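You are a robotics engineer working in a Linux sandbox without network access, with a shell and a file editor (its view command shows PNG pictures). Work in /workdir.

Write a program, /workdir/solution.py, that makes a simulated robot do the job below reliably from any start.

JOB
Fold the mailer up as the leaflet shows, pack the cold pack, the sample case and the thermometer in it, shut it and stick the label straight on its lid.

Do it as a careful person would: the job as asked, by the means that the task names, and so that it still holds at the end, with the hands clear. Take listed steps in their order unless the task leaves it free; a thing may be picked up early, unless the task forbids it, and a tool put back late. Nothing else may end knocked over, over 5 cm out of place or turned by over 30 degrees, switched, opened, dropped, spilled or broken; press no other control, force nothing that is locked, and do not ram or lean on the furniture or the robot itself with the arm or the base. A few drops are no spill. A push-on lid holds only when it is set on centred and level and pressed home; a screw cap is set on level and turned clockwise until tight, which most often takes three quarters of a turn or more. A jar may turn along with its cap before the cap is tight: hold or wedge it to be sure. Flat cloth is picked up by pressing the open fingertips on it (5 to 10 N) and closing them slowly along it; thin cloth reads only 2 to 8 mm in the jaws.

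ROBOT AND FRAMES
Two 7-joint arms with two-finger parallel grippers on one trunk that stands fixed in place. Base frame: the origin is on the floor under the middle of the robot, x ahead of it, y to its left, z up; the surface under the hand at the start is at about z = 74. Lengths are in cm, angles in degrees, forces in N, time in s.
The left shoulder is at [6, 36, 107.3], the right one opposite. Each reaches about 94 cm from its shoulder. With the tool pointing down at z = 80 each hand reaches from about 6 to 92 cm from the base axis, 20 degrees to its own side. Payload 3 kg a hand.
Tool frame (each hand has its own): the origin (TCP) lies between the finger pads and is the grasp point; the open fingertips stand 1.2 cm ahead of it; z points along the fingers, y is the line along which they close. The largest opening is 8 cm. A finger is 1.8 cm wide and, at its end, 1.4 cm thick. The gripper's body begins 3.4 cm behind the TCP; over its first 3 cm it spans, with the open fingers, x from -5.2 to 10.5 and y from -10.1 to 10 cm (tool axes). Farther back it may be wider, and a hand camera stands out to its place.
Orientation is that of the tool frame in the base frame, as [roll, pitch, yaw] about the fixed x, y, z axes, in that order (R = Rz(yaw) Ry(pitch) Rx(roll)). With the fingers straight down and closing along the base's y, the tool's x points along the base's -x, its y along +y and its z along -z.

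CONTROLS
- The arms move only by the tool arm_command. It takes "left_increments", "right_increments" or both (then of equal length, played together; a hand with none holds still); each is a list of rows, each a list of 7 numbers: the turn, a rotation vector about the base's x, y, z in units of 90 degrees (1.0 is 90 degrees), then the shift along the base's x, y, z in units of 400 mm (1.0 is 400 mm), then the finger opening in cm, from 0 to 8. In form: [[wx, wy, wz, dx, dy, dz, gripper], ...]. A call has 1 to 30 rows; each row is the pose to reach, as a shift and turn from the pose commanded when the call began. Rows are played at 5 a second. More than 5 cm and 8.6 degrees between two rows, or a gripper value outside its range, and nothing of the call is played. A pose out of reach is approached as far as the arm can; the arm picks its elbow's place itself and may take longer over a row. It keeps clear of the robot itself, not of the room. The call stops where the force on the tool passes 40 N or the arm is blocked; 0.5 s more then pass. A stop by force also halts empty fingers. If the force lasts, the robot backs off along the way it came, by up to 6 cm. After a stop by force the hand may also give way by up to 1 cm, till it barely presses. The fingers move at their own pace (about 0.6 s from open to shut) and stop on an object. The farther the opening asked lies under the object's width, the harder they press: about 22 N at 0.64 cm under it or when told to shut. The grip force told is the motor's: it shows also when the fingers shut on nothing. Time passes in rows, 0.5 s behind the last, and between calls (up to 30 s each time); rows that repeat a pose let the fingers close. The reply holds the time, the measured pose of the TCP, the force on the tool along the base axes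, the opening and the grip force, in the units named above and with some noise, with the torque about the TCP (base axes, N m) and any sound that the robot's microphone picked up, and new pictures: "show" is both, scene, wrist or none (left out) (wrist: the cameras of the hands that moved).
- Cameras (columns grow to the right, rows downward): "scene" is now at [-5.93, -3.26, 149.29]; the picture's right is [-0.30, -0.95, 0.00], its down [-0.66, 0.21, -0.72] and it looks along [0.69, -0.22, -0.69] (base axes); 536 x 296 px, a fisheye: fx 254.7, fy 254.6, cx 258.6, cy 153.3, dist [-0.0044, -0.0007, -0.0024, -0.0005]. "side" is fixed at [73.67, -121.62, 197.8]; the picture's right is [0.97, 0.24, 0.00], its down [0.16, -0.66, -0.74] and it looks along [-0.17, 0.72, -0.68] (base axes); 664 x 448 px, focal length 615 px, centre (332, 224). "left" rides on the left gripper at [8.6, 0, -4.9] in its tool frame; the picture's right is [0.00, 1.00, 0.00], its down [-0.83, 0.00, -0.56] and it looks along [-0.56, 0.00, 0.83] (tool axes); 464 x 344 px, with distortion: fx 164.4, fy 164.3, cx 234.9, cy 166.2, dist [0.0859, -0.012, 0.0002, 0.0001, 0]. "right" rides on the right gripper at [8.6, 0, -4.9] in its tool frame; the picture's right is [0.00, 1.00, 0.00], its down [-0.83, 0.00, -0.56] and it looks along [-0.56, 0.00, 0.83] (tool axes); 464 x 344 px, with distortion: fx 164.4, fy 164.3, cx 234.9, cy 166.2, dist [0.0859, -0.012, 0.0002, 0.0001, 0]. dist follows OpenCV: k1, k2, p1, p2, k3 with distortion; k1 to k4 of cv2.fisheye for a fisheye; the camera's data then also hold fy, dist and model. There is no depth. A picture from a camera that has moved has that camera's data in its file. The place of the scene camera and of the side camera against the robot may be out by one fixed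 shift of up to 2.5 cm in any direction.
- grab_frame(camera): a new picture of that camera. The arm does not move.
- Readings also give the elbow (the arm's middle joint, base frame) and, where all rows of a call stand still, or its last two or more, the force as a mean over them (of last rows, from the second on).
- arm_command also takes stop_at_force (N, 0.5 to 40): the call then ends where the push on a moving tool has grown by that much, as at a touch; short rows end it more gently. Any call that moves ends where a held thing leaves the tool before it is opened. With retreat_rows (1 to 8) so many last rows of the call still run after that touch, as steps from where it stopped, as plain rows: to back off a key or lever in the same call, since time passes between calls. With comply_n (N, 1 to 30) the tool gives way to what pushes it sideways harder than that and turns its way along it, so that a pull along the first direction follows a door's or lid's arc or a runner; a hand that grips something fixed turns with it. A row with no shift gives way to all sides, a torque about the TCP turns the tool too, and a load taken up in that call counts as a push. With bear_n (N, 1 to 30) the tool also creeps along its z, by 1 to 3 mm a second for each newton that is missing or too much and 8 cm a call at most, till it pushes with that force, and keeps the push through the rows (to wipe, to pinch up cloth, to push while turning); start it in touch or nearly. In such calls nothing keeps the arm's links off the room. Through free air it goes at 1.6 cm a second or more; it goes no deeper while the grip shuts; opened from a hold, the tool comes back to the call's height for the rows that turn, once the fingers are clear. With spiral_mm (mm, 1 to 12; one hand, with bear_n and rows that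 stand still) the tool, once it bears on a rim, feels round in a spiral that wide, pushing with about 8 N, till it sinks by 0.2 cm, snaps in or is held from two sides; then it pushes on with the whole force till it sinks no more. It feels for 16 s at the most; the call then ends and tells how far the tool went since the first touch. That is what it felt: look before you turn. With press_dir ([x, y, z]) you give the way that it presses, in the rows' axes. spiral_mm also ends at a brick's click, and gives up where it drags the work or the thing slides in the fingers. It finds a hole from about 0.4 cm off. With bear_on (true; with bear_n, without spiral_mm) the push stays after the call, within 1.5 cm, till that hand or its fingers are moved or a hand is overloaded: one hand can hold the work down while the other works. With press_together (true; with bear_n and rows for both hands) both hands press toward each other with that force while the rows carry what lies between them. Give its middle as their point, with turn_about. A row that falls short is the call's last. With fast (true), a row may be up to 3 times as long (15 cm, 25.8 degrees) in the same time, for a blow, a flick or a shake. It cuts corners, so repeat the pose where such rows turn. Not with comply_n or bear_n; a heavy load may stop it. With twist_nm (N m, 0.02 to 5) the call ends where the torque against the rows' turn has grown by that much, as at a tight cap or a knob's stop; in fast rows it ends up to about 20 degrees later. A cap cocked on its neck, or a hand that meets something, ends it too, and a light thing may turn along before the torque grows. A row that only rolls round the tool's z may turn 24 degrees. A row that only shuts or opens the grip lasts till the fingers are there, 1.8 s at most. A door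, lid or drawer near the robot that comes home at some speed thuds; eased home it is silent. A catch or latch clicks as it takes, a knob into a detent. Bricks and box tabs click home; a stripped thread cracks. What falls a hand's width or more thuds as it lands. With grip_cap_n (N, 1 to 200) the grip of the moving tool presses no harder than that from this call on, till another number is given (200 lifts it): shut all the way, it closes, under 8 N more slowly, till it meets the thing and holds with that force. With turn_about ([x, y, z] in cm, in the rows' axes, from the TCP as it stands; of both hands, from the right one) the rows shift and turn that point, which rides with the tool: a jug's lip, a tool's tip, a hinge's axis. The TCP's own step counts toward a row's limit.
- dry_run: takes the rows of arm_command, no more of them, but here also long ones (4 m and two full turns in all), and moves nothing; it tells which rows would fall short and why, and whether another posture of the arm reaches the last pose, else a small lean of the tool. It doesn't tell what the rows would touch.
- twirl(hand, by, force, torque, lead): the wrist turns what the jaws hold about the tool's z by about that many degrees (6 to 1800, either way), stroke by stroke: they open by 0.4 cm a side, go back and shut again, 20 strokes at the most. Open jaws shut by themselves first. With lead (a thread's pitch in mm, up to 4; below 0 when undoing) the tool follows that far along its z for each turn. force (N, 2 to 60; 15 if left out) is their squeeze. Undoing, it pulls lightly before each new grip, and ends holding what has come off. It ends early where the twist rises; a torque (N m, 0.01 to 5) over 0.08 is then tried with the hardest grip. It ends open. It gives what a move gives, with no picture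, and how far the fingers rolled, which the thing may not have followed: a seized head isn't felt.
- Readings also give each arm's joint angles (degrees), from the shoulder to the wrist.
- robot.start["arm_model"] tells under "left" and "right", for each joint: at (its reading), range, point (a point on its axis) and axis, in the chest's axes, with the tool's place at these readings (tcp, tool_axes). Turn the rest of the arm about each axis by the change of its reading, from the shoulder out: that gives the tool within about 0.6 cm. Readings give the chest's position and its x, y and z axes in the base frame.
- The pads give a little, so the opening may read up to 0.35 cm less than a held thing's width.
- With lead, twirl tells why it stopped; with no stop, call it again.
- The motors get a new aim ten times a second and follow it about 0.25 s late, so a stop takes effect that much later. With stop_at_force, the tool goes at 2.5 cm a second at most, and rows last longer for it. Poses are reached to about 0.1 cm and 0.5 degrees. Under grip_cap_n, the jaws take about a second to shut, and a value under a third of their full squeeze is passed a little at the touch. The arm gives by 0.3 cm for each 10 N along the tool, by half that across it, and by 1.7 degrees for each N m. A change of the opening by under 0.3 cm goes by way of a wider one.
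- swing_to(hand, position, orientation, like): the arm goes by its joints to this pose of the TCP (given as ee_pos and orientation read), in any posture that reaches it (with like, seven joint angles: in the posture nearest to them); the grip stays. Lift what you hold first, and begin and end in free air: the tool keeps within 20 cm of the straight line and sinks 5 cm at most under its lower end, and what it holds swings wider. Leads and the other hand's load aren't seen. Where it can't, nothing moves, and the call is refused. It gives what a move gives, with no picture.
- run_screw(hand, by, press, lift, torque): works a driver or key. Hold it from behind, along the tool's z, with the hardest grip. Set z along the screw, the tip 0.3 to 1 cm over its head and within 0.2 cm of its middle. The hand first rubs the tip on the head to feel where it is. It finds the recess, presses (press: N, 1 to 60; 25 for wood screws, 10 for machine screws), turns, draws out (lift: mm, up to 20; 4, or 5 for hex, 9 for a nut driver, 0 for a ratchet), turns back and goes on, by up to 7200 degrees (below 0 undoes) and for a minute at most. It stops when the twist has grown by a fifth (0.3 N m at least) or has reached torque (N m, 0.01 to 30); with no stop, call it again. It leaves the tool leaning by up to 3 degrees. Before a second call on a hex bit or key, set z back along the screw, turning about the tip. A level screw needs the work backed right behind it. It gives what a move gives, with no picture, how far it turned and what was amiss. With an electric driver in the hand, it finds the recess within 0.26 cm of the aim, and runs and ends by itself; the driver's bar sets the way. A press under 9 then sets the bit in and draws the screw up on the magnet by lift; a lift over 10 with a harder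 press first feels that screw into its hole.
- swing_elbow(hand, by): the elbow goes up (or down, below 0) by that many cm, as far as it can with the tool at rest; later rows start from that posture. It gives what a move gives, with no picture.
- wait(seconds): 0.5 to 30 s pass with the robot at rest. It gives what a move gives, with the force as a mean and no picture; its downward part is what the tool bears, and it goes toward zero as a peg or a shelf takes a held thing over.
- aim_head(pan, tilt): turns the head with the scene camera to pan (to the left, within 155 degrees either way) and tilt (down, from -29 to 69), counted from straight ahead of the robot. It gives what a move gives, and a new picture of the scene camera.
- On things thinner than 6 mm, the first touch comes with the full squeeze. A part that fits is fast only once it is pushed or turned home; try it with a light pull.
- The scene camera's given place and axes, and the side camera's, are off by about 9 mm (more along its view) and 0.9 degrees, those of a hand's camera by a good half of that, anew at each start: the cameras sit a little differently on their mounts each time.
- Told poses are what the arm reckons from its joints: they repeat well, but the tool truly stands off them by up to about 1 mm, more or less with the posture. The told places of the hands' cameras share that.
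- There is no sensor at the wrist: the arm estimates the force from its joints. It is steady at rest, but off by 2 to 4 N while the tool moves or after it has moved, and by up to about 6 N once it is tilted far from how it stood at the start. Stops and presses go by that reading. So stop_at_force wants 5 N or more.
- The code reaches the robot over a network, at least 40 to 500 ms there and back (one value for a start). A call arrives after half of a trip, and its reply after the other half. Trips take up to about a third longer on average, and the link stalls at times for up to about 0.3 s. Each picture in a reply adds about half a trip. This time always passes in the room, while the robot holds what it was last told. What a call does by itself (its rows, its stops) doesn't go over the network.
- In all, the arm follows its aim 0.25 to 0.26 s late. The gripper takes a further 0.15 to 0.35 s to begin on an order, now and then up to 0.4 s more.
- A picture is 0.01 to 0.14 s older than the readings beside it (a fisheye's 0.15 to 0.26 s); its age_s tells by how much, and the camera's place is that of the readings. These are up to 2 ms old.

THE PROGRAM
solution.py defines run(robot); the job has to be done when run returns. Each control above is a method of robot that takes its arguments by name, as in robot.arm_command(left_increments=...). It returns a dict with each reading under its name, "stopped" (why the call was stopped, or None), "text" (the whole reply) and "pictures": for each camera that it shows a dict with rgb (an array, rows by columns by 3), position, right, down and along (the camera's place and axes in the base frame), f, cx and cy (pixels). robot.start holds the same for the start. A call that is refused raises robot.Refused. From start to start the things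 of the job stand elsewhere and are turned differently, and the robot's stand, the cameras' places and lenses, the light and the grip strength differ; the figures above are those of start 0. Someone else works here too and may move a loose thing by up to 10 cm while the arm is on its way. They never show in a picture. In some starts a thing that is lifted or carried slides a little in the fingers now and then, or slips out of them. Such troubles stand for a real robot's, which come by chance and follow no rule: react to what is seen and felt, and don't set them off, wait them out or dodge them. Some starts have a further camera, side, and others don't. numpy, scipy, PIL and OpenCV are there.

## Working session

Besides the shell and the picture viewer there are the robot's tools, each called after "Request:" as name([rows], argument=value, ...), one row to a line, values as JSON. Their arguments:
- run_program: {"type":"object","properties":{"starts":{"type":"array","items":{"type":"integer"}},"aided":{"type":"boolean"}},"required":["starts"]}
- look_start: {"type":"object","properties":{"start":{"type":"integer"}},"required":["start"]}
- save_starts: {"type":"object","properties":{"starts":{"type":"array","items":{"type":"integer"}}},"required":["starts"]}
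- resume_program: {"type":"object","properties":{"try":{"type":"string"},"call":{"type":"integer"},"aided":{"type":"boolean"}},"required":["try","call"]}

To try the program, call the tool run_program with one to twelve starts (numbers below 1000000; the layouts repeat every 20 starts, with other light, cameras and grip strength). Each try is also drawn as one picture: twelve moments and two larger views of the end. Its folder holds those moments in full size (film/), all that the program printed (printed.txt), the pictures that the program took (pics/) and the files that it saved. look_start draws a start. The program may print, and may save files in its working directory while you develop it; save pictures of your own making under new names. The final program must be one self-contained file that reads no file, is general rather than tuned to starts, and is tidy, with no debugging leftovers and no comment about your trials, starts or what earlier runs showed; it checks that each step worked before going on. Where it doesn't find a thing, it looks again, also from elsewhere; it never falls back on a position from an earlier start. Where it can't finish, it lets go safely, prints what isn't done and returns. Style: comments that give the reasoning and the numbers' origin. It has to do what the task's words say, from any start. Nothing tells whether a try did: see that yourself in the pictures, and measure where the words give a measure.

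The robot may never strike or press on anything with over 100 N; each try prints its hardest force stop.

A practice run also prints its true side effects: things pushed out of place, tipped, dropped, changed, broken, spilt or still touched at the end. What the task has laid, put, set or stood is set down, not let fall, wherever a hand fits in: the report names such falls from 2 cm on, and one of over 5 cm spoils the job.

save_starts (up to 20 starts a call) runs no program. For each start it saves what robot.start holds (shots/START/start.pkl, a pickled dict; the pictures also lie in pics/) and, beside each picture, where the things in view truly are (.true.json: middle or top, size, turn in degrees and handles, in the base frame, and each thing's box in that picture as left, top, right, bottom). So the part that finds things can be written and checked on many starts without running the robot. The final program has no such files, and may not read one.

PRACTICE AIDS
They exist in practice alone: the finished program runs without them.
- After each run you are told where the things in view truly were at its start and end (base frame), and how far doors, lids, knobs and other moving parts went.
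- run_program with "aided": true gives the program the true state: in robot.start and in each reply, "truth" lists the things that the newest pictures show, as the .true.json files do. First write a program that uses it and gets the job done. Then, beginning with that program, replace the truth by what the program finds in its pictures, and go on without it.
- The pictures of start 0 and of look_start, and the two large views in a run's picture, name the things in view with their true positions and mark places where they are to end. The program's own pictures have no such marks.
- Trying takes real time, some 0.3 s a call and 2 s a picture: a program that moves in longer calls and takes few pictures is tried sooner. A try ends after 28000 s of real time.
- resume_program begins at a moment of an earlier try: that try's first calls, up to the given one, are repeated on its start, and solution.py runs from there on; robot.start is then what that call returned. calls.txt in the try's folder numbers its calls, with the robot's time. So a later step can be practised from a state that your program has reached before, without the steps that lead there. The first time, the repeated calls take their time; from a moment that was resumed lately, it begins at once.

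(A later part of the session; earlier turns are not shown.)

```bash
cd /workdir; cat src/p6_fold.py src/p8_run.py
```

```text
# ------------------------------------------------------------------------------------- folding
# Measured on the card: a crease bent to some angle springs back to 0.58 * (angle - 14), so each
# panel is bent well past where it has to stay. The mailer weighs 2 N and a crease takes about
# 5 N, so one hand always holds the mailer while the other one folds.

FRONT_PEAK = 122   # bent farther, the pinching hand's body would meet the floor


class Folder(Scene):
    """Turns the flat blank into an open box."""

    def __init__(self, rig):
        super().__init__(rig)
        self.holder = None   # the hand that pinches the mailer

    def watch(self, hand, *unsure):
        """Looks at the mailer from above that hand's side; if that is no good, from elsewhere."""
        s, held = SIGN[hand], self.box
        for azimuth, pitch, distance in ((115, -15, 36), (100, -5, 42), (140, -5, 42)):
            view = self.rig.look_at(hand, self.box.point([0, 2, 4]) - 3 * s * Y, -s * azimuth, pitch, distance)
            if self.see_box(view, *unsure):
                break
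        else:
            raise Failed('the mailer is not clearly in sight')
        if self.holder:   # a pinch places it more exactly than a picture does
            if apart(held, self.box) > 1.2:
                raise Failed('the mailer has slipped in the fingers')
            self.box = held

    def check(self, hand, **least):
        """Makes sure that creases have kept at least these angles."""
        least = {name.replace('_', ' '): angle for name, angle in least.items()}
        self.watch(hand, *least)
        for name, angle in least.items():
            if self.folds[name] < angle:
                raise Failed(f'the {name} panel stands at {self.folds[name]:.0f} degrees only')

    def approach(self, hand, hover):
        """Brings a hand to hover(box); the other camera checks that the mailer is still there."""
        self.watch(OTHER[hand])
        for _ in range(3):
            box = self.box
            self.rig.travel(hand, hover(box))
            self.watch(OTHER[hand])
            if apart(box, self.box) < 1.5:
                return self.box
        raise Failed('the mailer does not lie still')

    def pinch(self, hand, pose, thickness):
        self.rig.grip(hand, 0)
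        self.rig.move(hand, pose, step=0.3)
        if abs(self.rig.opening(hand) - thickness) > 0.15:
            raise Failed(f'the fingers hold {self.rig.opening(hand)} cm, not the wall')
        self.let_go()
        self.holder = hand

    def take_front(self, hand, side=None):
        """Pinches the front wall, taking over from the other hand if that one holds it."""
        if self.holder == hand:
            return
        rig, side = self.rig, side or hand
        rig.swing(hand, front_pose(self.box, side, 80, 0, 17))
        if not self.holder:
            self.approach(hand, lambda box: front_pose(box, side, 75, 8, 10))
        if side != hand:   # this hand is going to lean over to the other one's side
            rig.home(OTHER[hand])
        rest = self.folds['front']
        angle = rest if self.holder else np.clip(rest + 5, 68, 90)

        def at(*args):
            return front_pose(self.box, side, *args)
        slant = 2.7 * sind(angle - rest)   # 2.7 cm of the wall lie aslant in the jaws
        astride = Pose(at(rest).tip - slant / 2 * self.box.R[:, 1], at(angle).R, 4 + slant)
        rig.move(hand, astride._replace(tip=astride.tip - 5 * astride.R[:, 2]), astride)
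        rig.grip(hand, max(slant, 1))
        if rest < 58 and self.folds['back'] < 30:
            # A wall that leans so far is caught too high up. It is creased till it rests at about
            # the jaws' own slope, and then they slide down it.
            rig.move(hand, at(angle, 0, 4.2), step=0.3, rest=2)
            rig.move(hand, *[at(a, 0, 4.2) for a in (85, 105, FRONT_PEAK, 105, 85, angle)], turn=4)
            rig.grip(hand, 0.9)
            rig.move(hand, at(angle, 0.9, 3.4), step=0.2)
        self.pinch(hand, at(angle), CARD)
        self.folds['front'] = angle

    def let_go(self):
        if self.holder:
            hand, self.holder = self.holder, None
            self.rig.grip(hand, 4)
            self.rig.draw_back(hand, 6)
            self.rig.rise(hand, 16)

    def tilt_front(self, angle):
        self.rig.move(self.holder, front_pose(self.box, self.holder, angle, 0, 3.5), turn=4)
        self.folds['front'] = angle

    def carry(self, places):
        """Slides the pinched mailer along some places, with the pinched end just off the table."""
        if not places:
            return
        grasp = self.rig.aim[self.holder]
        tip, R = self.box.local(grasp.tip), self.box.R.T @ grasp.R
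        frames = [self.box] + [Frame(*place) for place in places]
        self.rig.home(OTHER[self.holder])
        self.box = frames[-1]
        self.rig.move(self.holder, *[frame.pose(tip + 0.45 * Z, R) for frame in frames],
                      self.box.pose(tip, R), step=0.8, turn=2.5)

    def hold_for(self, hand, step):
        """Has a hand hold the mailer by its front wall where there is room for a step."""
        self.take_front(hand)
        self.carry(self.way(self.box.place(), step))
        self.watch(OTHER[hand])

    def drag_blank(self):
        """Draws the flat blank along under a fingertip till there is room before its front wall."""
        for _ in range(6):
            if self.crowding(self.box.place(), ROOM['front wall']) < 1:
                return
            R = axes(180, -90, 15)
            box = self.approach('right', lambda box: Pose(box.point([0, 5, 5]), R, 0))
            stroke = 2 * (self.roomy(box.place(), ROOM['front wall'], 12) - box.place())   # half is slip
            stroke *= min(1, 8 / (np.linalg.norm(stroke) + 0.01))
            self.rig.press('right', Pose(box.point([0, 5, 1.1]) - stroke / 4, R, 0), 3)
            self.rig.shift('right', stroke, step=0.3)
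            self.rig.rise('right', 12)
            self.box = Frame(*box.place() + stroke / 2)
            self.watch('left')
        raise Failed('there is no room before the front wall')

    def lift_front_wall(self):
        """The back of a finger, just clear of the table, pushes on the wall's edge and rubs it up."""
        rig = self.rig
        if self.folds['front'] > 28:
            return self.check('left', front=28)
        self.drag_blank()
        lifter = 'left' if self.box.R[1, 1] < -0.7 else 'right'
        side = 'right' if self.box.R[1, 0] * SIGN[lifter] < 0 else 'left'   # its camera points outward
        s, R = SIGN[side], rot(X, -3) @ mirrored(side, 0)   # the finger's pushing edge is its lowest
        rig.swing(lifter, self.box.pose([8 * s, -13, 16], R))
        box = self.approach(lifter, lambda box: box.pose([2.4 * s, -14, 6], R))

        def finger(v, z):   # as it rises, it leans away from the other hand
            return box.pose([2.4 * s, v - FINGER, z], rot(Y, s * np.interp(z, [1, 5], [0, 6])) @ R)

        def stroke(first, last, z, push):
            """Rubs the wall up from one angle to another; tells whether the finger met it at all."""
            rig.trim(lifter, finger(-13.2, z))
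            free = rig.force(lifter)
            for v in np.arange(-12.5, -10.6, 0.15):
                rig.move(lifter, finger(v, z), step=0.1)
                felt = (free - rig.force(lifter)) @ box.R[:, 1]
                if felt > push:
                    break
            if felt > 3.5:
                # The mailer creeps 1.5 mm under the first push, and the finger has to keep up.
                arc = [finger(v + 6.15 * (cosd(first) - cosd(a)) + np.interp(a, [0, 12], [0, 0.15]) * (first == 0),
                              z + 6.1 * (sind(a) - sind(first))) for a in np.linspace(first, last, 12)]
                rig.move(lifter, *arc[1:], step=0.3)
                rig.move(lifter, *arc[-2:1:-2])
            rig.move(lifter, finger(-13.4, z + 0.5))
            return felt > 3.5
        # The edge is 3 mm high, so the table's height is felt: beside the wall, or else on the floor.
        on_table = finger(-13.2, 0).tip[0] > self.edge + 1
        if not on_table:
            rig.move(lifter, finger(-3.2, 6))
        rig.move(lifter, finger(-13.2, 0.6) if on_table else finger(-3.2, 0.9))
        ground = rig.touch(lifter, 1.2)
        if ground is None:
            raise Failed('the fingers did not meet the table')
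        if not on_table:
            rig.move(lifter, finger(-3.2, 4), finger(-13.2, 4))
        rig.move(lifter, finger(-13.2, ground + 0.3))
        leaning = rot(X, -13) @ mirrored(side, 180, 180, 28)
        rig.swing(OTHER[lifter], box.pose([-12 * s, 3, 16], leaning))
        rig.press(OTHER[lifter], box.pose([-2.6 * s, 1.5, low_corner(leaning) + 0.7], leaning), 20)
        # At first the finger has only the edge's 3 mm to hold on to. A short stroke leaves the
        # wall at 12 degrees, so that the finger reaches under the edge for the long one.
        for _ in range(6):
            stroke(0, 40, ground + 0.02 - CARD * (not on_table), 8.5)
            if stroke(12, 88, 0.65, 6):
                break
        rig.rise(lifter, 10)
        rig.rise(OTHER[lifter], 14)
        self.folds['front'] = 40
        rig.home(OTHER[lifter])
        self.check(OTHER[lifter], front=28)
        rig.home(lifter)

    def fold_back_wall(self):
        """With the lid held down, the floor is swung up and over by its front wall, and back."""
        rig = self.rig
        askew = facing(self.box.yaw) - WORK_PLACE[2]
        if abs(askew) > 40:   # the hand that the wall faces turns it, as far as its wrist allows
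            hand = 'left' if askew < 0 else 'right'
            self.take_front(hand, OTHER[hand])
            self.carry([p for p in self.way(self.box.place(), 'back wall') if abs(p[2] - WORK_PLACE[2]) > 27])
            self.let_go()
            rig.home(hand)
            self.folds['front'] = 62
        self.hold_for('right', 'back wall')
        box, leaning = self.box, rot(X, -10) @ axes(180, 180, 25)
        rig.press('left', box.pose([-4, 18.5, low_corner(leaning) + 0.7], leaning), 11)

        def stand(*angles):
            rig.move('right', *[front_pose(box.hinged(HALF_DEPTH, -a, CARD / 2), 'right',
                                           np.interp(a, [0, 30, 80, 137], [75, 60, 10, -22]))
                                for a in np.linspace(*angles)])
        stand(0, 102, 21)   # past upright, the floor's foot no longer slides away
        rig.move('left', box.pose([-5, 19.5, 4], leaning), box.pose([-27, 21, 15], axes(180, 180, 10)))
        stand(102, 138, 8)
        stand(138, 0, 26)
        for angle in (100, FRONT_PEAK, 100, 80):   # the front wall was bent back on the way: crease it again
            self.tilt_front(angle)
        rig.move('left', box.pose([-26, 0, 20], axes(180, 180, 10)))
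        self.folds['back'] = 60
        self.check('left', back=48)

    def fold_ears(self, hand, peak_angle, upright=False):
        """Bends both ears of one side in; 130 degrees leave them at 68, and 170 at 88."""
        self.tilt_front(90 if upright else 70)
        caught = False
        for wall in ('front', 'back'):
            name, slope = f'{hand} {wall} ear', 88 if upright else min(self.folds[wall], 75)

            def at(*args):
                return ear_pose(self.box, hand, wall, slope, *args)
            if upright:
                way_in = [at(55, 0.5, 6, 9), at(55, 0.5, 4, 4), at(55, 0.5)]
            elif wall == 'back':   # from the side, under the leaning lid
                way_in = [at(0, 1, 7, 11), at(0, 1.3, 5, 5), at(0, 1.3, 2.5, 0.6), at(0, 1.3, 0, 0.4)]
            else:
                way_in = [at(0, 1, 0, 11), at(0, 1)]
            self.rig.move(hand, *way_in)
            free = self.rig.force(hand)
            self.rig.move(hand, *map(at, np.linspace(55 * upright, peak_angle, 18)), step=1)
            caught |= np.linalg.norm((self.rig.force(hand) - free)[:2]) > 7   # an ear takes 2 N
            end = 75 if upright else 60
            self.rig.move(hand, *map(at, np.linspace(peak_angle - 10, end, 7)), at(end, 0, 3, 2), at(end, 0, 7, 8))
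            self.folds[name] = 0.58 * (peak_angle - 14)
        self.rig.travel(hand, self.box.pose([24 * SIGN[hand], -2, 18], mirrored(hand, -40), 8))
        if caught:
            raise Failed('the hand has caught on the card')
        self.check(hand, **{f'{hand}_{wall}_ear': self.folds[name] - 12 for wall in ('front', 'back')})

    def scoop_flap(self, hand, front):
        """The holder tips the mailer back, a finger gets under the side flap and creases it up."""
        rig, box, holder = self.rig, self.box, self.holder

        def tipped(*angles):
            return [front_pose(box.hinged(HALF_DEPTH, -a), holder, front, 0, 3.6 if a else 3.5) for a in angles]

        def at(*args, **kwargs):
            return scoop_pose(box, hand, *args, **kwargs)
        self.tilt_front(front)
        rig.move(hand, at(0, 0, 2.6, 14))
        rig.move(holder, *tipped(7, 14, 21))
        rig.move(hand, at(0, 0, 2.6, 6, -3.8), at(0, 0, 1, 3.3, -3.8), at(0, 0, -0.1, 3.3, -3.8), step=1.5)
        rig.together({holder: tipped(14, 7, 0), hand: [at(13, 17, v=-4.2), at(13, 20), at(13, 24)]}, step=0.7)
        rig.move(hand, *[at(*slopes, overlap=2.2) for slopes in
                         ((25, 45), (40, 65), (55, 85), (72, 108), (86, 125))], step=1)
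        rig.move(hand, at(60, 90), at(45, 60), at(35, 40), at(35, 40, 3), at(35, 40, 3, 7))
        self.folds.update({f'{hand} outer': 35, f'{hand} top': 5})
        self.check(hand, **{f'{hand}_outer': 24})

    def roll_flap(self, hand):
        """Rolls the inner wall over the ears and pinches both walls till its tabs click home."""
        rig, box, s = self.rig, self.box, SIGN[hand]
        rig.move(hand, roll_pose(box, hand, 40, 45, 25, 4.8, 3, 7), roll_pose(box, hand, 40, 45, 25, 4.8, 2))
        rig.move(hand, *[roll_pose(box, hand, *stage) for stage in ROLL[:4]], step=0.6, turn=3)
        if not self.holder:   # pushed past upright, the end walls would get under the side's top
            rig.shift(OTHER[hand], 0.45 * Z, step=0.15)
        rig.move(hand, *[roll_pose(box, hand, *stage) for stage in ROLL[4:]], step=0.6, turn=3)
        z = box.local(rig.pose(hand).tip)[2]
        both_tabs = rig.clicks + 2
        rig.move(hand, box.pose([9.3 * s, 0, z], axes(-90), 2.3), rest=3)
        if not self.holder:   # the ears are caught now
            rig.draw_back(OTHER[hand], 12)
        rig.move(hand, box.pose([9.5 * s, 0, z], axes(-90)), rest=3)

        def rock(*leans):
            for lean in leans:
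                if rig.clicks < both_tabs:
                    rig.move(hand, box.pose([(10.45 - rig.opening(hand) / 2) * s, 0, z + 0.1],
                                            mirrored(hand, -90, 0, lean)), turn=1, rest=1)
        rock(4, 8, 4, 0)   # leaning outward, the jaws lift the tabs over the floor
        if rig.opening(hand) > 1.1:   # two walls and an ear are 0.9 cm
            rock(6, 12, 6, 0)
        rock(-3, -6)       # leaning inward, they start the tabs in their slots
        for height, grip in itertools.product((1.95, 1.7, 1.45, 1.3), (1.4, 0)):
            if rig.clicks < both_tabs:   # the hand's body meets the wall's top at 2.2 and presses them home
                rig.grip(hand, grip)
                rig.move(hand, box.pose([9.95 * s, 0, height], axes(-90), grip), step=0.2, turn=2)
        rig.grip(hand, 3)
        rig.rise(hand, 12)
        if rig.clicks < both_tabs:
            self.folds.update({f'{hand} top': 46, f'{hand} inner': 60})
            raise Failed(f'the tabs of the {hand} wall have not clicked')
        self.folds.update({f'{hand} outer': 90, f'{hand} top': 83, f'{hand} inner': 97, 'back': 87,
                           'front': 86, f'{hand} front ear': 90, f'{hand} back ear': 90})

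    def fold_left_ears(self):
        self.hold_for('right', 'left flap')
        self.fold_ears('left', 170)

    def raise_left_flap(self):
        self.hold_for('right', 'left flap')
        self.scoop_flap('left', 80)

    def bend_right_ears(self):
        """Only part of the way in, where a push on their corners stands both walls up."""
        self.hold_for('left', 'right ears')
        self.fold_ears('right', 130)

    def lock_left_side(self):
        """The flap only goes over the ears with both walls upright: the right hand keeps them so."""
        self.hold_for('left', 'left roll')
        self.tilt_front(90)
        rig, box, slope = self.rig, self.box, self.folds['back']
        rig.move('right', *[both_ears_pose(box, 'right', slope, up) for up in (9, 0.8)], rest=2)
        rig.move('right', *[both_ears_pose(box, 'right', a, -0.1) for a in (slope, 70, 78, 84, 89)], step=0.25)
        rig.move('right', both_ears_pose(box, 'right', 90, -0.5), step=0.1)
        self.let_go()
        self.folds['back'] = 90
        self.check('left', back=80, front=78, left_outer=28)
        self.roll_flap('left')
        self.check('left', left_outer=80, back=78)

    def fold_right_ears(self):
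        self.hold_for('left', 'right flap')
        self.fold_ears('right', 171, upright=True)

    def raise_right_flap(self):
        self.hold_for('left', 'right flap')
        self.scoop_flap('right', 90)

    def lock_right_side(self):
        self.hold_for('left', 'right flap')
        self.tilt_front(88)
        self.roll_flap('right')
        self.carry(self.way(self.box.place(), 'box'))
        self.let_go()
        self.check('right', right_outer=80)

    def back_off(self):
        """Takes both hands off whatever they touch and parks them, as far as that can be done."""
        rig = self.rig
        with suppress(Failed, rig.robot.Refused):
            self.put_back()
        for hand in sorted(HANDS, key=lambda hand: (hand == self.holder, -rig.pose(hand).tip[2])):
            with suppress(Failed, rig.robot.Refused):
                rig.sync(hand)
                if hand == self.holder:
                    self.let_go()
                elif rig.aim[hand].tip[2] < TABLE_Z + 22:
                    if rig.opening(hand) > 0.15:
                        rig.grip(hand, min(8, rig.opening(hand) + 3))
                    rig.draw_back(hand, 7)
                rig.rise(hand, 22)
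                rig.home(hand)


def run(robot):
    job = Labeller(Rig(robot))
    todo = steps(job)
    while todo:
        name, step, *args = todo[0]
        for _ in range(TRIES):
            try:
                step(*args)
                break
            except (Failed, robot.Refused) as why:
                print(f'Could not {name}: {why}.')
                job.back_off()
        else:
            if job.holds_label():   # back onto the feeder with it
                with suppress(Failed, robot.Refused):
                    job.roll_label_on(job.label)
                    job.leave_label(job.label)
                job.back_off()
            print('Not done: ' + ', '.join(name for name, *_ in todo) + '.')
            return
        del todo[0]


def steps(job):
    return [('find the things', job.survey),
            ('make room for the blank', job.make_way),
            ('fold the front wall', job.lift_front_wall),
            ('fold the back wall', job.fold_back_wall),
            ('fold the left ears', job.fold_left_ears),
            ('raise the left flap', job.raise_left_flap),
            ('bend the right ears', job.bend_right_ears),
            ('lock the left side', job.lock_left_side),
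            ('fold the right ears', job.fold_right_ears),
            ('raise the right flap', job.raise_right_flap),
            ('lock the right side', job.lock_right_side),
            *[(f'pack the {name}', job.pack, name) for name in ITEMS],
            ('fold the right wing', job.fold_wing, 'right'),
            ('fold the tuck', job.fold_tuck),
            ('fold the left wing', job.fold_wing, 'left'),
            ('shut the lid', job.shut_lid),
            ('lay the label on', job.lay_label),
            ('press the label on', job.press_label),
            ('take the hands away', job.back_off)]
```

```bash
cd /workdir; cat src/p7_pack.py
```

```text
# ------------------------------------------------------------------ packing, shutting, labelling

# Per item: the fingertips' height over its foot when it is gripped; in the box its u, the hand's
# lean (which lifts the hand's body over the nearer side wall) and the fingertips' height.
STOWAGE = {'cold pack': (0.45, 4.6, 11, 1.9), 'sample case': (0.45, -4.6, -11, 1.9),
           'thermometer': (0.55, 0, 0, 2.55)}
HAND_RADIUS = 11.5


class Packer(Folder):
    """Packs the box and shuts it."""

    def __init__(self, rig):
        super().__init__(rig)
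        self.picked_at = None   # where the left hand took up the item that it carries
        self.inside = None      # what the box looked like inside before that item

    def grasp(self, name):
        """The left hand's pose across an item's width, and how near the wall its body comes."""
        options = []
        for camera in (90, -90):
            pose = self.items[name].pose(STOWAGE[name][0] * Z, axes(camera), ITEMS[name][0] + 1.8)
            gap = self.wall - (pose.tip + np.concatenate(hand_shape(0)) @ pose.R.T)[:, 1].max()
            options.append((self.rig.posture('left', pose)[1] + 80 * (gap < 1), pose, gap))
        return min(options, key=lambda option: option[0])[1:]

    def free_spot(self, name, room=99):
        """The nearest spot for an item that the left hand can reach and get its fingers round."""
        for other, frame in self.items.items():
            if other != name:
                room = np.minimum(room, distance_to(GRID, frame, footprint(other)))
        usable = (self.table_top(7) & (GRID_Y < self.wall - HAND_RADIUS - 1) & (GRID_Y > 18)
                  & (abs(GRID_X - 52) < 20))
        cost = (10 * np.maximum(0, np.hypot(*ITEMS[name][:2]) / 2 + 2 - room)
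                + np.linalg.norm(GRID - self.items[name].origin, axis=-1))
        return GRID[usable][cost[usable].argmin()]

    def reach_item(self, name, hover):
        """Brings the left hand over an item, turning it clear of the wall, and looks again."""
        rig, item = self.rig, self.items[name]
        if np.linalg.norm(turn_between(rig.aim['left'].R, hover.R)) > 15:
            self.leave_wall(16)
            tip = [max(hover.tip[0], 38), min(hover.tip[1], self.wall - 17), TABLE_Z + 16]
            rig.swing('left', hover._replace(tip=np.array(tip)))
        rig.move('left', hover._replace(grip=8), rest=2)
        self.see_item(name, rig.look('left'))
        return apart(item, self.items[name], 180) < 3

    def leave_wall(self, height):
        self.rig.rise('left', height)
        self.rig.shift('left', Y * min(0, self.wall - 17 - self.rig.aim['left'].tip[1]))

    def pull_from_wall(self, name):
        """The hand's body doesn't fit over this item: draws it out under the fingertips."""
        item, R = self.items[name], axes(-90, -90, 20)
        if self.reach_item(name, Pose(item.point(9 * Z), R, 8)):
            item, spot = self.items[name], self.free_spot(name)
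            self.rig.press('left', Pose(item.point((ITEMS[name][2] + 0.7) * Z), R, 0), 3)
            self.rig.shift('left', spot - item.origin, step=0.3)
            self.rig.rise('left', 9)
            self.items[name] = Frame(*spot[:2], item.yaw)

    def pick(self, name):
        for _ in range(6):
            pose, gap = self.grasp(name)
            if gap < 1:
                self.pull_from_wall(name)
            elif self.reach_item(name, pose._replace(tip=pose.tip + 9 * Z)):
                pose, gap = self.grasp(name)
                if gap > 0.3 and np.linalg.norm(turn_between(self.rig.aim['left'].R, pose.R)) < 20:
                    self.rig.move('left', pose._replace(tip=pose.tip + 3 * Z), pose, step=1.5)
                    self.rig.grip('left', 0)
                    self.picked_at = pose
                    return self.feel_item(name)
        raise Failed(f'the hand does not get at the {name}')

    def feel_item(self, name):
        if abs(self.rig.opening('left') - ITEMS[name][0]) > 0.5:
            raise Failed(f'the {name} is not in the fingers')

    def release(self, by):
        self.picked_at = None
        self.rig.grip('left', self.rig.opening('left') + by)

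    def put_back(self):
        """Sets a carried item down where it came from."""
        rig, pose = self.rig, self.picked_at
        if pose and rig.opening('left') > 1:
            rig.rise('left', 12)
            rig.travel('left', Pose(pose.tip + 12 * Z, pose.R, 0))
            rig.move('left', Pose(pose.tip + 3 * Z, pose.R, 0))
            rig.touch('left', 3)
            self.release(1.5)
        self.picked_at = None

    def make_way(self):
        """Sets aside the items that lie where the blank is going to be turned and folded."""
        place = self.box.place()
        room = distance_to(GRID, self.box, [rect(-5, 5, -16, 0)])
        for step in ('back wall', 'left flap', 'right ears', 'left roll'):
            for place in [place] + self.way(place, step):
                room = np.minimum(room, distance_to(GRID, Frame(*place), FLAT if step == 'back wall' else FLAPS))
        for name in sorted(self.items, key=lambda name: -self.items[name].origin[1]):
            if room[distance_to(GRID, self.items[name], footprint(name)) < 0.5].min() < 1:
                self.pick(name)
                item, spot = self.items[name], self.free_spot(name, room)
                for by in (3 * Z, spot - item.origin, -2 * Z):   # just over the other items
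                    self.rig.shift('left', by, step=1.5)
                self.feel_item(name)
                self.rig.touch('left', 0.95)
                self.release(1.6)
                self.items[name] = Frame(*spot[:2], item.yaw)
                self.leave_wall(12)
        self.rig.home('left')

    def look_inside(self):
        """The tints at each square centimetre inside the box, always seen from the same place."""
        view = self.rig.look_at('left', self.box.point([0, 0, 2]), self.box.yaw - 90, 22, 34)
        spots = np.dstack(np.meshgrid(np.arange(-8.5, 9), np.arange(-5., 6), 2))
        return sample(view.tints(), view.project(self.box.point(spots)))

    def in_box(self, name):
        """Whether the inside has changed over much of an item's area; glare spoils its own colour."""
        now = self.look_inside()
        changed = np.linalg.norm((now - self.inside) * [1, 1, 0.4], axis=-1) > 0.25
        if changed.sum() < 0.5 * np.prod(ITEMS[name][:2]):
            return False
        self.inside = now
        return True

    def pack(self, name):
        rig, (_, u, lean, z) = self.rig, STOWAGE[name]
        self.watch('right')
        if self.inside is None:
            self.inside = self.look_inside()
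        if name in self.items or not self.in_box(name):   # one that slipped may have landed inside
            self.find_item(name)
            self.pick(name)
            del self.items[name]
            R = axes(-90, 180, lean)
            self.leave_wall(10)
            for spot in ([-28, -4, 10], [u, -1, 10]):   # it turns at the first, clear of the lid's wing
                self.feel_item(name)
                box = self.approach('left', lambda box: box.pose(spot, R))
            self.feel_item(name)
            rig.move('left', box.pose([u, 0.4, 9], R), box.pose([u, 0.4, z + 2.4], R), step=1.5)
            rig.touch('left', 2.4, 8)
            self.release(0.55)
            rig.draw_back('left', 9)
            rig.move('left', box.pose([-8, -6, 22], axes(-90), 8))
            if not self.in_box(name):
                raise Failed(f'the {name} is not in the box')

    def take_side(self, hand):
        if self.holder != hand:
            self.let_go()
            self.watch(hand)
            box = self.approach(hand, lambda box: side_pose(box, hand, 4, 7))
            self.rig.move(hand, side_pose(box, hand, 4, 4), side_pose(box, hand, 3))
            self.pinch(hand, side_pose(box, hand), 3 * CARD)
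        self.carry(self.way(self.box.place(), 'box'))
        self.watch(OTHER[hand])

    def fold_wing(self, hand):
        """Pushes a wing round and pinches it nearly flat on the lid; it then stays square."""
        self.take_side(OTHER[hand])
        rig, box = self.rig, self.box
        aside = wing_pose(box, hand, 0, -4, 3)
        aside = aside._replace(tip=aside.tip + 6 * Z)
        rig.swing(hand, aside._replace(tip=aside.tip - 7 * box.R[:, 1]))
        rig.move(hand, aside, wing_pose(box, hand, 0, 1.2, 3), wing_pose(box, hand, 0, 1.2))
        rig.move(hand, *[wing_pose(box, hand, a) for a in (15, 30, 50, 70, 90, 110, 130, 155)], step=0.6)
        rig.move(hand, lid_edge_pose(box, hand, 6.3, -0.45, 1.05), rest=3)
        rig.move(hand, *[wing_pose(box, hand, a) for a in (155, 130, 110, 91)],
                 wing_pose(box, hand, 90, 0, 2), step=0.6)
        rig.move(hand, aside._replace(tip=aside.tip - 7 * box.R[:, 1]))
        self.folds[hand + ' wing'] = 90
        self.check(hand, **{hand + '_wing': 75})

    def fold_tuck(self):
        """Creases the tuck far enough for a finger to get behind it."""
        self.take_side('left')
        rig, box = self.rig, self.box
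        rig.move('right', tuck_pinch_pose(box, 90, 0, 6, 9), tuck_pinch_pose(box, 90, 0, 6))
        if abs(rig.grip('right', 0) - CARD) > 0.2:
            raise Failed('the fingers have missed the tuck')
        rig.move('right', *[tuck_pinch_pose(box, *angles) for angles in
                            ((92, 15), (98, 35), (105, 55), (112, 72), (95, 35))], turn=4)
        rig.grip('right', 3)
        rig.draw_back('right', 6)
        self.folds['tuck'] = 32
        self.check('right', tuck=22)

    def shut_lid(self):
        """One finger on the tuck brings the lid down and steers the tuck in behind the front wall."""
        rig = self.rig
        if self.folds['lid'] < 15:
            self.take_side('right')
            self.let_go()
        self.watch('left')
        box = self.approach('left', lambda box: box.pose([0, 9, 28], axes(180)))
        if self.crowding(box.place(), [rect(-11, 11, 0, 16)]) > 1.5:
            raise Failed('there is no room for a hand behind the box')

        def steer(*stages):   # a lid that is partly down already is taken from where it is
            rig.move('left', *[tuck_push_pose(box, min(lid, 95 - self.folds['lid']), max(tuck, self.folds['tuck']), *gap)
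                               for lid, tuck, *gap in stages], step=0.6, turn=4)

        def backstop(u, v, z):   # the right hand keeps the box from sliding away under that push
            return box.pose([u, 7.55 + v, 5.3 + z], axes(90, 90, 28), 8)
        steer((95, 33, 1), (95, 38), (93, 52), (90, 68), (87, 86), (82, 97), (72, 106), (56, 110))
        rig.swing('right', backstop(26, 2, 14))
        rig.move('right', backstop(0, 2.5, 3), backstop(0, 1.5, 0))
        rig.move('right', backstop(0, 0, 0), step=0.5)
        steer((46, 112), (36, 112), (27, 112), (22, 109), (19, 105))
        # The tuck is in. The fingers go down before the wall, so that the hand's body shuts the lid.
        rig.move('left', *[box.pose([0, -10.2, z], rot(X, 5) @ axes(180, 180, lean))
                           for z, lean in ((6.5, 20), (2.6, 0))], step=0.4, turn=3)
        rig.touch('left', 1.8, 12)
        rig.rise('left', 16)
        rig.move('right', backstop(0, 2.5, 3), backstop(26, 2, 14))
        self.folds.update(lid=90, tuck=89, back=90)
        self.check('left', lid=84, tuck=75)


# The label is held 1.5 cm from its free end, sloping down from the fingers: the least slope at
# which the hand's body clears the table.
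PINCH, SLOPE = -3.25, 42


class Labeller(Packer):
    """Takes the label from its feeder to the lid."""

    def __init__(self, rig):
        super().__init__(rig)
        self.hold = None   # of the label in the right hand: its shift (u, v), and the hand's turn on it

    def label_pose(self, frame, v, z, grip=0):
        """The pose that brings the label's pinched spot to (v, z) over a frame, in line with it."""
        *shift, turn = self.hold
        return frame.pose([0, v, z] - rot(X, -SLOPE) @ [*shift, 0],
                          rot(X, 90 - SLOPE) @ axes(180 * (turn > 0), 0, turn), grip)

    def label_place(self):
        """As in the leaflet: upright on the lid, a little right of its middle."""
        return Frame(*self.box.point(1.5 * X)[:2], self.box.yaw, TABLE_Z + LID_TOP)

    def peel_label(self):
        rig = self.rig
        rig.home('left')

        def astride(back, grip, up=0):
            return self.label_pose(self.label, -2.35 - back * cosd(SLOPE), back * sind(SLOPE) + up, grip)

        def strain(turn):   # the fingers come from a corner: the arm can't get straight before the feeder
            self.hold = (0, 0, turn)
            return abs(turn) + sum(rig.posture('right', self.label_pose(frame, PINCH, 1))[1]
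                                   for frame in (self.label, self.label_place()))
        self.see_label()
        self.hold = (0, 0, min((45, -45, 60, -60), key=strain))
        rig.swing('right', astride(6, 5, 8))
        rig.move('right', astride(4, 5), astride(1.2, 5), step=1)
        rig.move('right', astride(1.2, 2.5, 0.2), rest=3)
        rig.move('right', astride(1.2, 0, 0.6), rest=3)
        rig.move('right', *[self.label_pose(self.label, *spot) for spot in
                            ((-3.25, 1.8), (-2.95, 2.8), (-2.45, 4.8), (-2.25, 7.8))], step=0.3)
        rig.rise('right', 18)

    def holds_label(self):
        return self.hold is not None and self.rig.opening('right') < 0.15

    def inspect(self, hover):
        """The left camera, from behind, measures the box's place and how the label sits in the hand."""
        for azimuth, pitch, distance in ((15, 0, 36), (25, -10, 38), (5, 10, 38)):
            view = self.rig.look_at('left', hover.point(-3 * Z), azimuth, pitch, distance)
            held = hover.hinged(PINCH, -SLOPE)

            def draw(values):
                u, v, turn, droop = values
                corners = (block_shape(LABEL)[0] - PINCH * Y) @ (rot(X, -droop) @ rot(Z, turn)).T
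                return [view.pixels([corners + [u, v + PINCH, 0]], held)]
            guesses = itertools.product((-1, 0, 1), (0, 1), range(-40, 41, 10), (0, 10))
            guess = max(guesses, key=lambda values: view.votes['paper'][
                fill(view.votes['paper'].shape, [draw(values)[0][0] / 2]) > 0].sum())
            off, share = fit_outline([view], 'paper', draw, guess, np.array([1, 0.5, 10, 5]), (5, 4, 3))
            if self.see_box(view) and share > 0.6:
                return off[:3]
        raise Failed('the label is not in sight in the fingers')

    def roll_label_on(self, frame):
        """The far end lands first, and the label bends as the fingers come down."""
        self.rig.move('right', self.label_pose(frame, -0.8, 9))
        self.rig.move('right', *[self.label_pose(frame, *spot) for spot in
                                 ((-0.8, 6.3), (-1.95, 5), (-2.75, 3.6), (-3.1, 2.5), (-3.15, 1.8))], step=0.3)

    def leave_label(self, frame):
        self.rig.move('right', self.label_pose(frame, -2.75, 2.25, 1.2), rest=3)
        self.rig.move('right', self.label_pose(frame, -8, 2.25, 1.2), step=0.25)
        self.hold = None

    def lay_label(self):
        rig = self.rig
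        if not self.holds_label():
            self.watch('left')
            self.peel_label()
        for _ in range(3):
            place = self.label_place()
            hover = Frame(*place.point(2.25 * Y)[:2], place.yaw, place.origin[2] + 10)
            rig.travel('right', self.label_pose(hover, PINCH, 0))
            u, v, turn = self.inspect(hover)
            self.hold = np.add(self.hold, (u, v, -turn))
            if apart(place, self.label_place()) < 1 and abs(turn) < 5:
                break
        place = self.label_place()
        self.roll_label_on(place)
        # The glue clings to the lower finger too, so the other hand pins the far end down first.
        rig.press('left', place.pose([0, 3.1, 1.2], axes(90, 90, 35), 1.5), 5)
        self.leave_label(place)
        rig.draw_back('right', 6)
        rig.draw_back('left', 16)

    def press_label(self):
        rig = self.rig
        rig.rise('right', 16)
        rig.home('right')
        label = self.see_stuck_label()
        rig.travel('left', label.pose([0, 3.8, 6], axes(-90), 2))
        for v in (3.8, 1.9, 0, -1.9, -3.8):   # a fingertip's width at a time, toward the loose end
            rig.move('left', label.pose([0, v, 2.5], axes(-90), 2), label.pose([0, v, 0.6], axes(-90), 2))
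            rig.touch('left', 1.5, 6)
            rig.rise('left', 9)
        self.see_stuck_label()

    def see_stuck_label(self):
        self.rig.rise('left', 18)
        self.check('left', lid=82)
        place = self.label_place()
        for turn, pitch in ((-90, 25), (-135, 10)):
            view = self.rig.look_at('left', place.origin, place.yaw + turn, pitch, 26)
            label, share = fit_block(view, 'paper', LABEL, place, 2)
            if share > 0.6 and abs(wrap(label.yaw - place.yaw, 180)) < 8 and apart(label, place, 180) < 4:
                return Frame(*label.origin[:2], place.yaw, place.origin[2])
        raise Failed('the label does not lie straight on the lid')
```

```bash
cd /workdir; cat src/p2_vision.py; cat dev/lg.sh dev/tr.sh dev/ed.py dev/off.py
```

```text
# -------------------------------------------------------------------------------------- seeing

CAMERA_AT = np.array([8.6, 0, -4.9])        # a hand camera in tool axes, from the task's text
CAMERA_ALONG = np.array([-0.56, 0, 0.83])


def ramp(x, zero, one):
    return np.clip((x - zero) / (one - zero), 0, 1)


def sample(image, pixels):
    pixels = pixels.astype(np.float32)
    return cv2.remap(image, pixels[..., 0], pixels[..., 1], cv2.INTER_LINEAR)


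def fill(size, parts):
    """The mask that convex parts cover, each given by the pixels of its corners."""
    mask = np.zeros(size, np.uint8)
    for corners in parts:
        cv2.fillConvexPoly(mask, cv2.convexHull((corners * 8).astype(np.int32)), 1, shift=3)
    return mask


class View:
    """One hand-camera picture, undistorted, with the robot's own parts masked."""

    def __init__(self, picture, hand, rig):
        self.hand = hand
        self.focal = np.array([picture['f'], picture.get('fy', picture['f'])])
        self.centre = np.array([picture['cx'], picture['cy']])
        self.told = (np.array([picture[k] for k in ('right', 'down', 'along')]),
                     np.array(picture['position'], float))
        self.set_mount(rig.mount[hand])
        matrix = np.vstack([np.c_[np.diag(self.focal), self.centre], Z])
        rgb = cv2.undistort(np.asarray(picture['rgb'], np.float32), matrix,
                            np.array(picture.get('dist', [0] * 5), float))
        self.rgb = cv2.GaussianBlur(rgb, (0, 0), 0.9)
        self.size = rgb.shape[:2]
        hidden = fill(self.size, self.pixels([p for p in rig.shape() if self.depth(p).min() > 1]))
        hidden |= rgb.max(2) == 0
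        hidden[[0, -1]] = hidden[:, [0, -1]] = 1
        self.clear = 1 - cv2.dilate(hidden, np.ones((11, 11))).astype(np.float32)
        self.set_cast(rig.cast[hand])

    def set_mount(self, mount):
        """Corrects the told camera by a shift and a turn in its own axes."""
        R, position = self.told
        self.R = Rotation.from_rotvec(mount[3:], degrees=True).as_matrix() @ R
        self.position = position + mount[:3] @ R

    def tints(self):
        """log(red / green), log(green / blue) and log(green); the 6 calms the noise of the dark."""
        r, g, b = np.log(self.rgb + 6).transpose(2, 0, 1)
        return np.dstack([r - g, g - b, g])

    def set_cast(self, cast):
        """Rates each pixel (0 to 1) for each material, by its tints against the table top's.

        Measured that way, whatever the light and camera: card (0.33, 0.15), white paper
        (0.17, -0.15), the cold pack (-0.33, -0.47) and the sample case (0.72, 0.7).
        """
        red, warm, light = (self.tints() - cast).astype(np.float32).transpose(2, 0, 1)
        orange = ramp(red, 0.48, 0.58) * ramp(warm, 0.2, 0.35)
        card = ramp(red, 0.1, 0.24) * ramp(red + 0.5 * warm, 0.14, 0.27) * (1 - orange)
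        blue = ramp(red, -0.08, -0.2) * ramp(warm, -0.15, -0.3)
        grey = ramp(red, 0.05, 0.12) * ramp(warm, 0.02, -0.05) * (1 - card)
        dark = ramp(light, -0.7, -1.0) * (1 - card) * (1 - orange) * (1 - blue)
        table = ramp(red, 0.12, 0.05) * (1 - blue) * (1 - dark)
        # The items are printed on and shiny, so their outlines are told by what they are not.
        item = cv2.morphologyEx(1 - table, cv2.MORPH_CLOSE, np.ones((3, 3)))
        item *= 1 - cv2.dilate(cv2.erode(card, np.ones((7, 7))), np.ones((11, 11)))
        self.rating = {'card': card, 'table': table, 'item': item, 'cold pack': blue, 'sample case': orange,
                       'thermometer': item * (1 - blue) * (1 - orange),
                       'paper': grey * ramp(light, -0.35, -0.05), 'feeder': ramp(light, -0.3, -0.6)}
        self.votes = {name: ((2 * rating - 1) * self.clear)[::2, ::2] for name, rating in self.rating.items()}

    def depth(self, points):
        return (points - self.position) @ self.R[2]

    def project(self, points):
        seen = (points - self.position) @ self.R.T
        return seen[..., :2] / np.maximum(seen[..., 2:], 1) * self.focal + self.centre

    def pixels(self, shape, frame=None):
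        points = np.concatenate(shape)
        pixels = self.project(points if frame is None else frame.point(points))
        ends = list(itertools.accumulate(map(len, shape)))
        return [pixels[a:b] for a, b in zip([0] + ends, ends)]

    def cover(self, material, shape, frame):
        """How many more of the pixels that a shape would cover show the material than do not."""
        votes = self.votes[material]
        return votes[fill(votes.shape, [p / 2 for p in self.pixels(shape, frame)]) > 0].sum()

    def outline(self, parts):
        """Points along the parts' joint outline: (corner, next corner, share of the way), normals."""
        corners = np.concatenate(parts)
        spots, first = [], 0
        for part in parts:
            hull = first + cv2.convexHull(part.astype(np.float32), returnPoints=False).ravel()
            first += len(part)
            for a, b in zip(hull, np.roll(hull, -1)):
                count = min(int(np.linalg.norm(corners[b] - corners[a]) / 3), 300)
                spots += [(a, b, (k + 0.5) / count) for k in range(count)]
        spots = np.reshape(spots, (-1, 3))
        along = corners[spots[:, 1].astype(int)] - corners[spots[:, 0].astype(int)]
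        normals = along[:, ::-1] * [1, -1] / np.linalg.norm(along, axis=1, keepdims=True)
        if len(spots):
            across = on_outline(corners, spots)[:, None] + normals[:, None] * np.c_[[-3, 2, 4]]
            keep = ((sample(fill(self.size, parts), across[:, 1:]).max(1) == 0)
                    & (sample(self.clear, across).min(1) > 0.9))
            spots, normals = spots[keep], normals[keep]
        return spots, normals

    def edges(self, points, normals, material, reach):
        """How far along each normal the material really ends (pixels), and where it does so."""
        steps = np.arange(-reach - 3, reach + 3.1, 0.5)
        across = points[:, None] + normals[:, None] * steps[:, None]
        rating, rgb = sample(self.rating[material], across), sample(self.rgb, across)
        drop = (rating[:, :-12] - rating[:, 12:]) * sample(self.clear, across)[:, 6:-6]
        slope = np.linalg.norm(rgb[:, 7:-5] - rgb[:, 5:-7], axis=2)
        steps = steps[6:-6]
        score = np.maximum(drop, 0) ** 2 * slope
        best = np.argmax(np.sqrt(score) * (1 - 0.5 * (steps / reach) ** 2), 1)
        weight = score ** 2 * (np.abs(steps - steps[best, None]) <= 1.5) + 1e-9
        return weight @ steps / weight.sum(1), drop[np.arange(len(best)), best] > 0.4


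def on_outline(corners, spots):
    a, b = corners[spots[:, 0].astype(int)], corners[spots[:, 1].astype(int)]
    return a + spots[:, 2:] * (b - a)


def fit_outline(views, material, draw, guess, spread, reaches=(9, 6, 4, 3)):
    """Adjusts numbers till the outlines that draw() makes of them lie on the pictures' edges.

    spread tells how far each number may be off its guess. Returns the numbers, and the share of
    the outline that lies within 2 pixels of an edge.
    """
    values = guess = np.array(guess, float)
    share = 0
    for reach in reaches:
        matches, total = [], 0
        for k, (view, parts) in enumerate(zip(views, draw(values))):
            spots, normals = view.outline(parts)
            total += len(spots)
            if len(spots):
                points = on_outline(np.concatenate(parts), spots)
                offset, found = view.edges(points, normals, material, reach)
                matches.append((k, spots[found], normals[found],
                                ((points * normals).sum(1) + offset)[found]))
        if sum(len(match[1]) for match in matches) < 8:
            return guess, 0

        def misses(values):
            corners = [np.concatenate(parts) for parts in draw(values)]
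            return np.concatenate([(on_outline(corners[k], spots) * normals).sum(1) - edge
                                   for k, spots, normals, edge in matches])

        def cost(values):   # Cauchy's loss on the edges, since some of them are false ones
            miss, scale = misses(values), reach / 3
            return np.r_[np.sign(miss) * scale * np.sqrt(np.log1p((miss / scale) ** 2)),
                         2 * (values - guess) / spread]
        values = least_squares(cost, values, x_scale=spread, max_nfev=12).x
        share = np.sum(np.abs(misses(values)) < 2) / total
    return values, share


def search(view, material, shape, places, z=TABLE_Z, step=2.0):
    """The (x, y, yaw) at which a shape covers most of its material, starting from some places."""
    def score(place):
        return view.cover(material, shape, Frame(*place, z))

    def climb(place):
        for size in (step, step / 2, step / 4):
            for _ in range(10):
                best = max((place + np.multiply(move, size) for move in
                            itertools.product((0, -1, 1), (0, -1, 1), (0, -4, 4))), key=score)
                if np.array_equal(best, place):
                    break
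                place = best
        return place
    return max(map(climb, sorted(map(np.array, places), key=score)[-3:]), key=score)


def around(place, reach, step, turns):
    shifts = np.arange(-reach, reach + 0.01, step)
    return [place + np.array(move) for move in itertools.product(shifts, shifts, turns)]

#!/bin/bash
# lg.sh [grep -v pattern]: logs of the newest call
cd /workdir; n=$(ls runs | tail -1 | cut -d_ -f1); for d in runs/${n}_*; do echo "## $d"; grep -vE "${1:-^$}" $d/log.txt | cut -c1-${W:-210}; done; date +%T
#!/bin/bash
# tr.sh start from to [q]: trace lines of newest call's run for that start
cd /workdir; d=$(ls -d runs/*_start$1* | tail -1); awk -v a=$2 -v b=$3 '$1>=a && $1<=b' $d/trace.txt | sed -E 's/[a-z_]+:([0-9]+) /@\1 /g' | { if [ -z "$4" ]; then sed -E 's/ q[-0-9,]+//g'; else cat; fi; }
"""ed.rep(file, old, new) / ed.cut(file, start, end, new) with checks"""
import glob
def path(n): return glob.glob(f'/workdir/src/{n}*.py')[0]
def rep(n,a,b):
    s=open(path(n)).read(); assert s.count(a)==1,(n,s.count(a),a[:60]); open(path(n),'w').write(s.replace(a,b))
def cut(n,a,z,b):
    s=open(path(n)).read(); assert s.count(a)==1,(n,s.count(a),a[:60]); i=s.index(a); j=s.index(z,i+1) if z else len(s); open(path(n),'w').write(s[:i]+b+s[j:])
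"""offline helpers"""
import sys,pickle,glob,os,time
open('/tmp/all.py','w').write(''.join(open(f).read() for f in sorted(glob.glob('/workdir/src/p[0-9]*.py')))); exec(compile(open('/tmp/all.py').read(),'/tmp/all.py','exec'))
exec(open('/workdir/src/am.py').read())
def fm(a,n=1): return ','.join(f'{x:.{n}f}' for x in np.ravel(a))
class Dummy: pass
def load(path,mount=None,cast=None):
    r=pickle.load(open(path,'rb')); d=Dummy(); r.setdefault('arm_model',AM); d.start=r; g=Rig(d)
    g.mount=mount or r.get('mount',g.mount); g.cast=cast or r.get('cast',g.cast)
    v=View(r['pictures'][r['hand']],r['hand'],g); v.T={t['name']:t for t in r['truth']}; v.rig=g; v.r=r
    return v
def tf(v,n='mailer',z=74): t=v.T[n]; return Frame(*t['centre'][:2],t['yaw'],z)
def show(v,parts=(),k=1,mat=None):
    im=np.clip(v.rgb*(125/v.rgb.mean()),0,255).astype('u1')[:,:,::-1] if mat is None else np.dstack([v.rating[m]*255 for m in mat]).astype('u1')
    im=cv2.resize((im*(.5+.5*v.clear[...,None])).astype('u1'),None,fx=k,fy=k,interpolation=cv2.INTER_CUBIC)
    for p in parts: cv2.polylines(im,[cv2.convexHull((((p+.5)*k-.5)*8).astype('i4'))],True,(0,255,255),1,cv2.LINE_AA,3)
    return im
def mont(ims,c,path='/workdir/pics/m.png'):
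    ims=list(ims); ims+=[ims[0]*0]*(-len(ims)%c); cv2.imwrite(path,np.vstack([np.hstack(ims[i:i+c]) for i in range(0,len(ims),c)]))
def job(v):
    d=dict(v.r['state']); j=Labeller(v.rig)
    for k in('count','mount','cast','aim'): d.pop(k)
    j.items={n:Frame(*p) for n,p in d.pop('items').items()}
    for k in('box','label'): d[k]=d[k] and Frame(*d[k])
    vars(j).update(d); return j
def K(run,k): return load(glob.glob(f'/workdir/runs/{run}/k{k:03d}.pkl')[0])
```

```bash
cd /workdir; head -c 1500 runs/072_start28/calls.txt; echo; ls runs/072_start28 | head -80 | tr '\n' ' '; cat src/am.py | cut -c1-1500
```

```text
1 1.0 s arm_command
2 2.2 s swing_to
3 3.5 s arm_command
4 5.8 s swing_to
5 8.4 s arm_command
6 8.5 s grab_frame
7 11.3 s arm_command
8 11.4 s grab_frame
9 15.0 s swing_to
10 15.1 s grab_frame
11 17.6 s arm_command
12 17.6 s grab_frame
13 19.0 s arm_command
14 23.0 s swing_to
15 25.1 s arm_command
16 25.1 s grab_frame
17 27.5 s arm_command
18 27.6 s grab_frame
19 31.3 s swing_to
20 31.4 s grab_frame
21 33.8 s arm_command
22 33.9 s grab_frame
23 35.2 s arm_command
24 39.1 s swing_to
25 40.6 s arm_command
26 40.6 s grab_frame
27 42.5 s arm_command
28 42.5 s grab_frame
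29 44.4 s arm_command
30 44.5 s grab_frame
31 45.6 s arm_command
32 47.3 s swing_to
33 48.5 s arm_command
34 50.2 s swing_to
35 52.6 s arm_command
36 57.3 s swing_to
37 58.7 s arm_command
38 58.8 s grab_frame
39 61.0 s arm_command
40 62.8 s arm_command
41 63.8 s arm_command
42 65.4 s arm_command
43 66.3 s arm_command
44 69.3 s arm_command
45 70.9 s arm_command
46 72.1 s arm_command
47 72.9 s arm_command
48 74.1 s arm_command
49 74.9 s arm_command
50 80.5 s swing_to
51 83.1 s arm_command
52 83.2 s grab_frame
53 86.1 s arm_command
54 87.9 s arm_command
55 88.9 s arm_command
56 90.7 s arm_command
57 91.7 s arm_command
58 94.7 s arm_command
59 96.4 s arm_command
60 97.7 s arm_command
61 98.5 s arm_command
62 101.3 s swing_to
63 102.1 s arm_command
64 103.8 s swing_to
65 106.2 s swing_to
66 108.6 s arm_command
67 108.7 s grab_frame
68 110.1 s arm_command
69 110.1 s grab_frame
70 111.5 s arm_command
71 112.7 s arm_comma
calls.txt fail159_side.png fail160_scene.png fail161_left.png fail162_right.png fail259_side.png fail260_scene.png fail261_left.png fail262_right.png fail302_side.png fail303_scene.png fail304_left.png fail305_right.png fail343_side.png fail344_scene.png fail345_left.png fail346_right.png film film.png k001.pkl k002.pkl k003.pkl k004.pkl k005.pkl k006.pkl k007.pkl k008.pkl k009.pkl k010.pkl k011.pkl k012.pkl k013.pkl k014.pkl k015.pkl k016.pkl k017.pkl k018.pkl k019.pkl k020.pkl k021.pkl k022.pkl k023.pkl k024.pkl k025.pkl k026.pkl k027.pkl k028.pkl k029.pkl k030.pkl k031.pkl k032.pkl k033.pkl k034.pkl k035.pkl k036.pkl k037.pkl k038.pkl k039.pkl k040.pkl k041.pkl k042.pkl k043.pkl log.txt pics printed.txt solution.py state1_34.pkl state2_64.pkl state3_115.pkl state4_150.pkl state4_172.pkl state5_193.pkl state6_203.pkl state7_228.pkl state7_275.pkl state7_314.pkl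 trace.txt AM={'left': {'at': [2.63, -17.04, 1.8, 144.47, 0.67, 52.55, 4.0], 'range': [[-164.0, 164.0], [-99.0, 99.0], [-164.0, 164.0], [6.0, 174.0], [-164.0, 164.0], [-33.0, 179.0], [-209.0, 119.0]], 'point': [[6.0, 36.0, 0.0], [6.0, 36.0, 0.0], [-3.25, 36.43, 30.21], [4.61, 35.8, 32.63], [40.03, 33.27, 15.84], [40.03, 33.27, 15.84], [48.81, 32.66, 5.14]], 'axis': [[0.0, 0.0, -1.0], [0.0459, 0.9989, 0.0], [0.2928, -0.0135, -0.9561], [0.0759, 0.9971, 0.0092], [-0.7922, 0.0547, 0.6079], [0.0688, 0.9976, -0.0001], [-0.0002, 0.0001, 1.0]], 'slides': [False, False, False, False, False, False, False], 'tcp': [48.81, 32.66, -4.86], 'tool_axes': [[-1.0, -0.001, -0.0002], [-0.001, 1.0, -0.0001], [0.0002, -0.0001, -1.0]]}, 'right': {'at': [20.7, 3.23, 4.89, 118.0, -0.36, 58.77, 25.74], 'range': [[-164.0, 164.0], [-99.0, 99.0], [-164.0, 164.0], [6.0, 174.0], [-164.0, 164.0], [-33.0, 179.0], [-209.0, 119.0]], 'point': [[6.0, -36.0, 0.0], [6.0, -36.0, 0.0], [7.67, -35.37, 31.55], [15.09, -31.81, 31.09], [48.54, -15.73, 18.24], [48.54, -15.73, 18.24], [56.47, -11.9, 7.54]], 'axis': [[0.0, 0.0, 1.0], [-0.3535, 0.9354, 0.0], [0.0527, 0.0199, 0.9984], [-0.4319, 0.9019, 0.0048], [0.7702, 0.3716, -0.5184], [-0.4349, 0.9005, -0.0006], [0.0005, -0.0005, -1.0]], 'slides': [False, False, False, False, False, False, False], 'tcp': [56.48, -11.91, -2.46], 'tool_axes': [[-1.0, -0.0007, -0.0005], [-0.0007, 1.0, -0.0005], [0.0005, -0.0005, -1.0]]}}
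```

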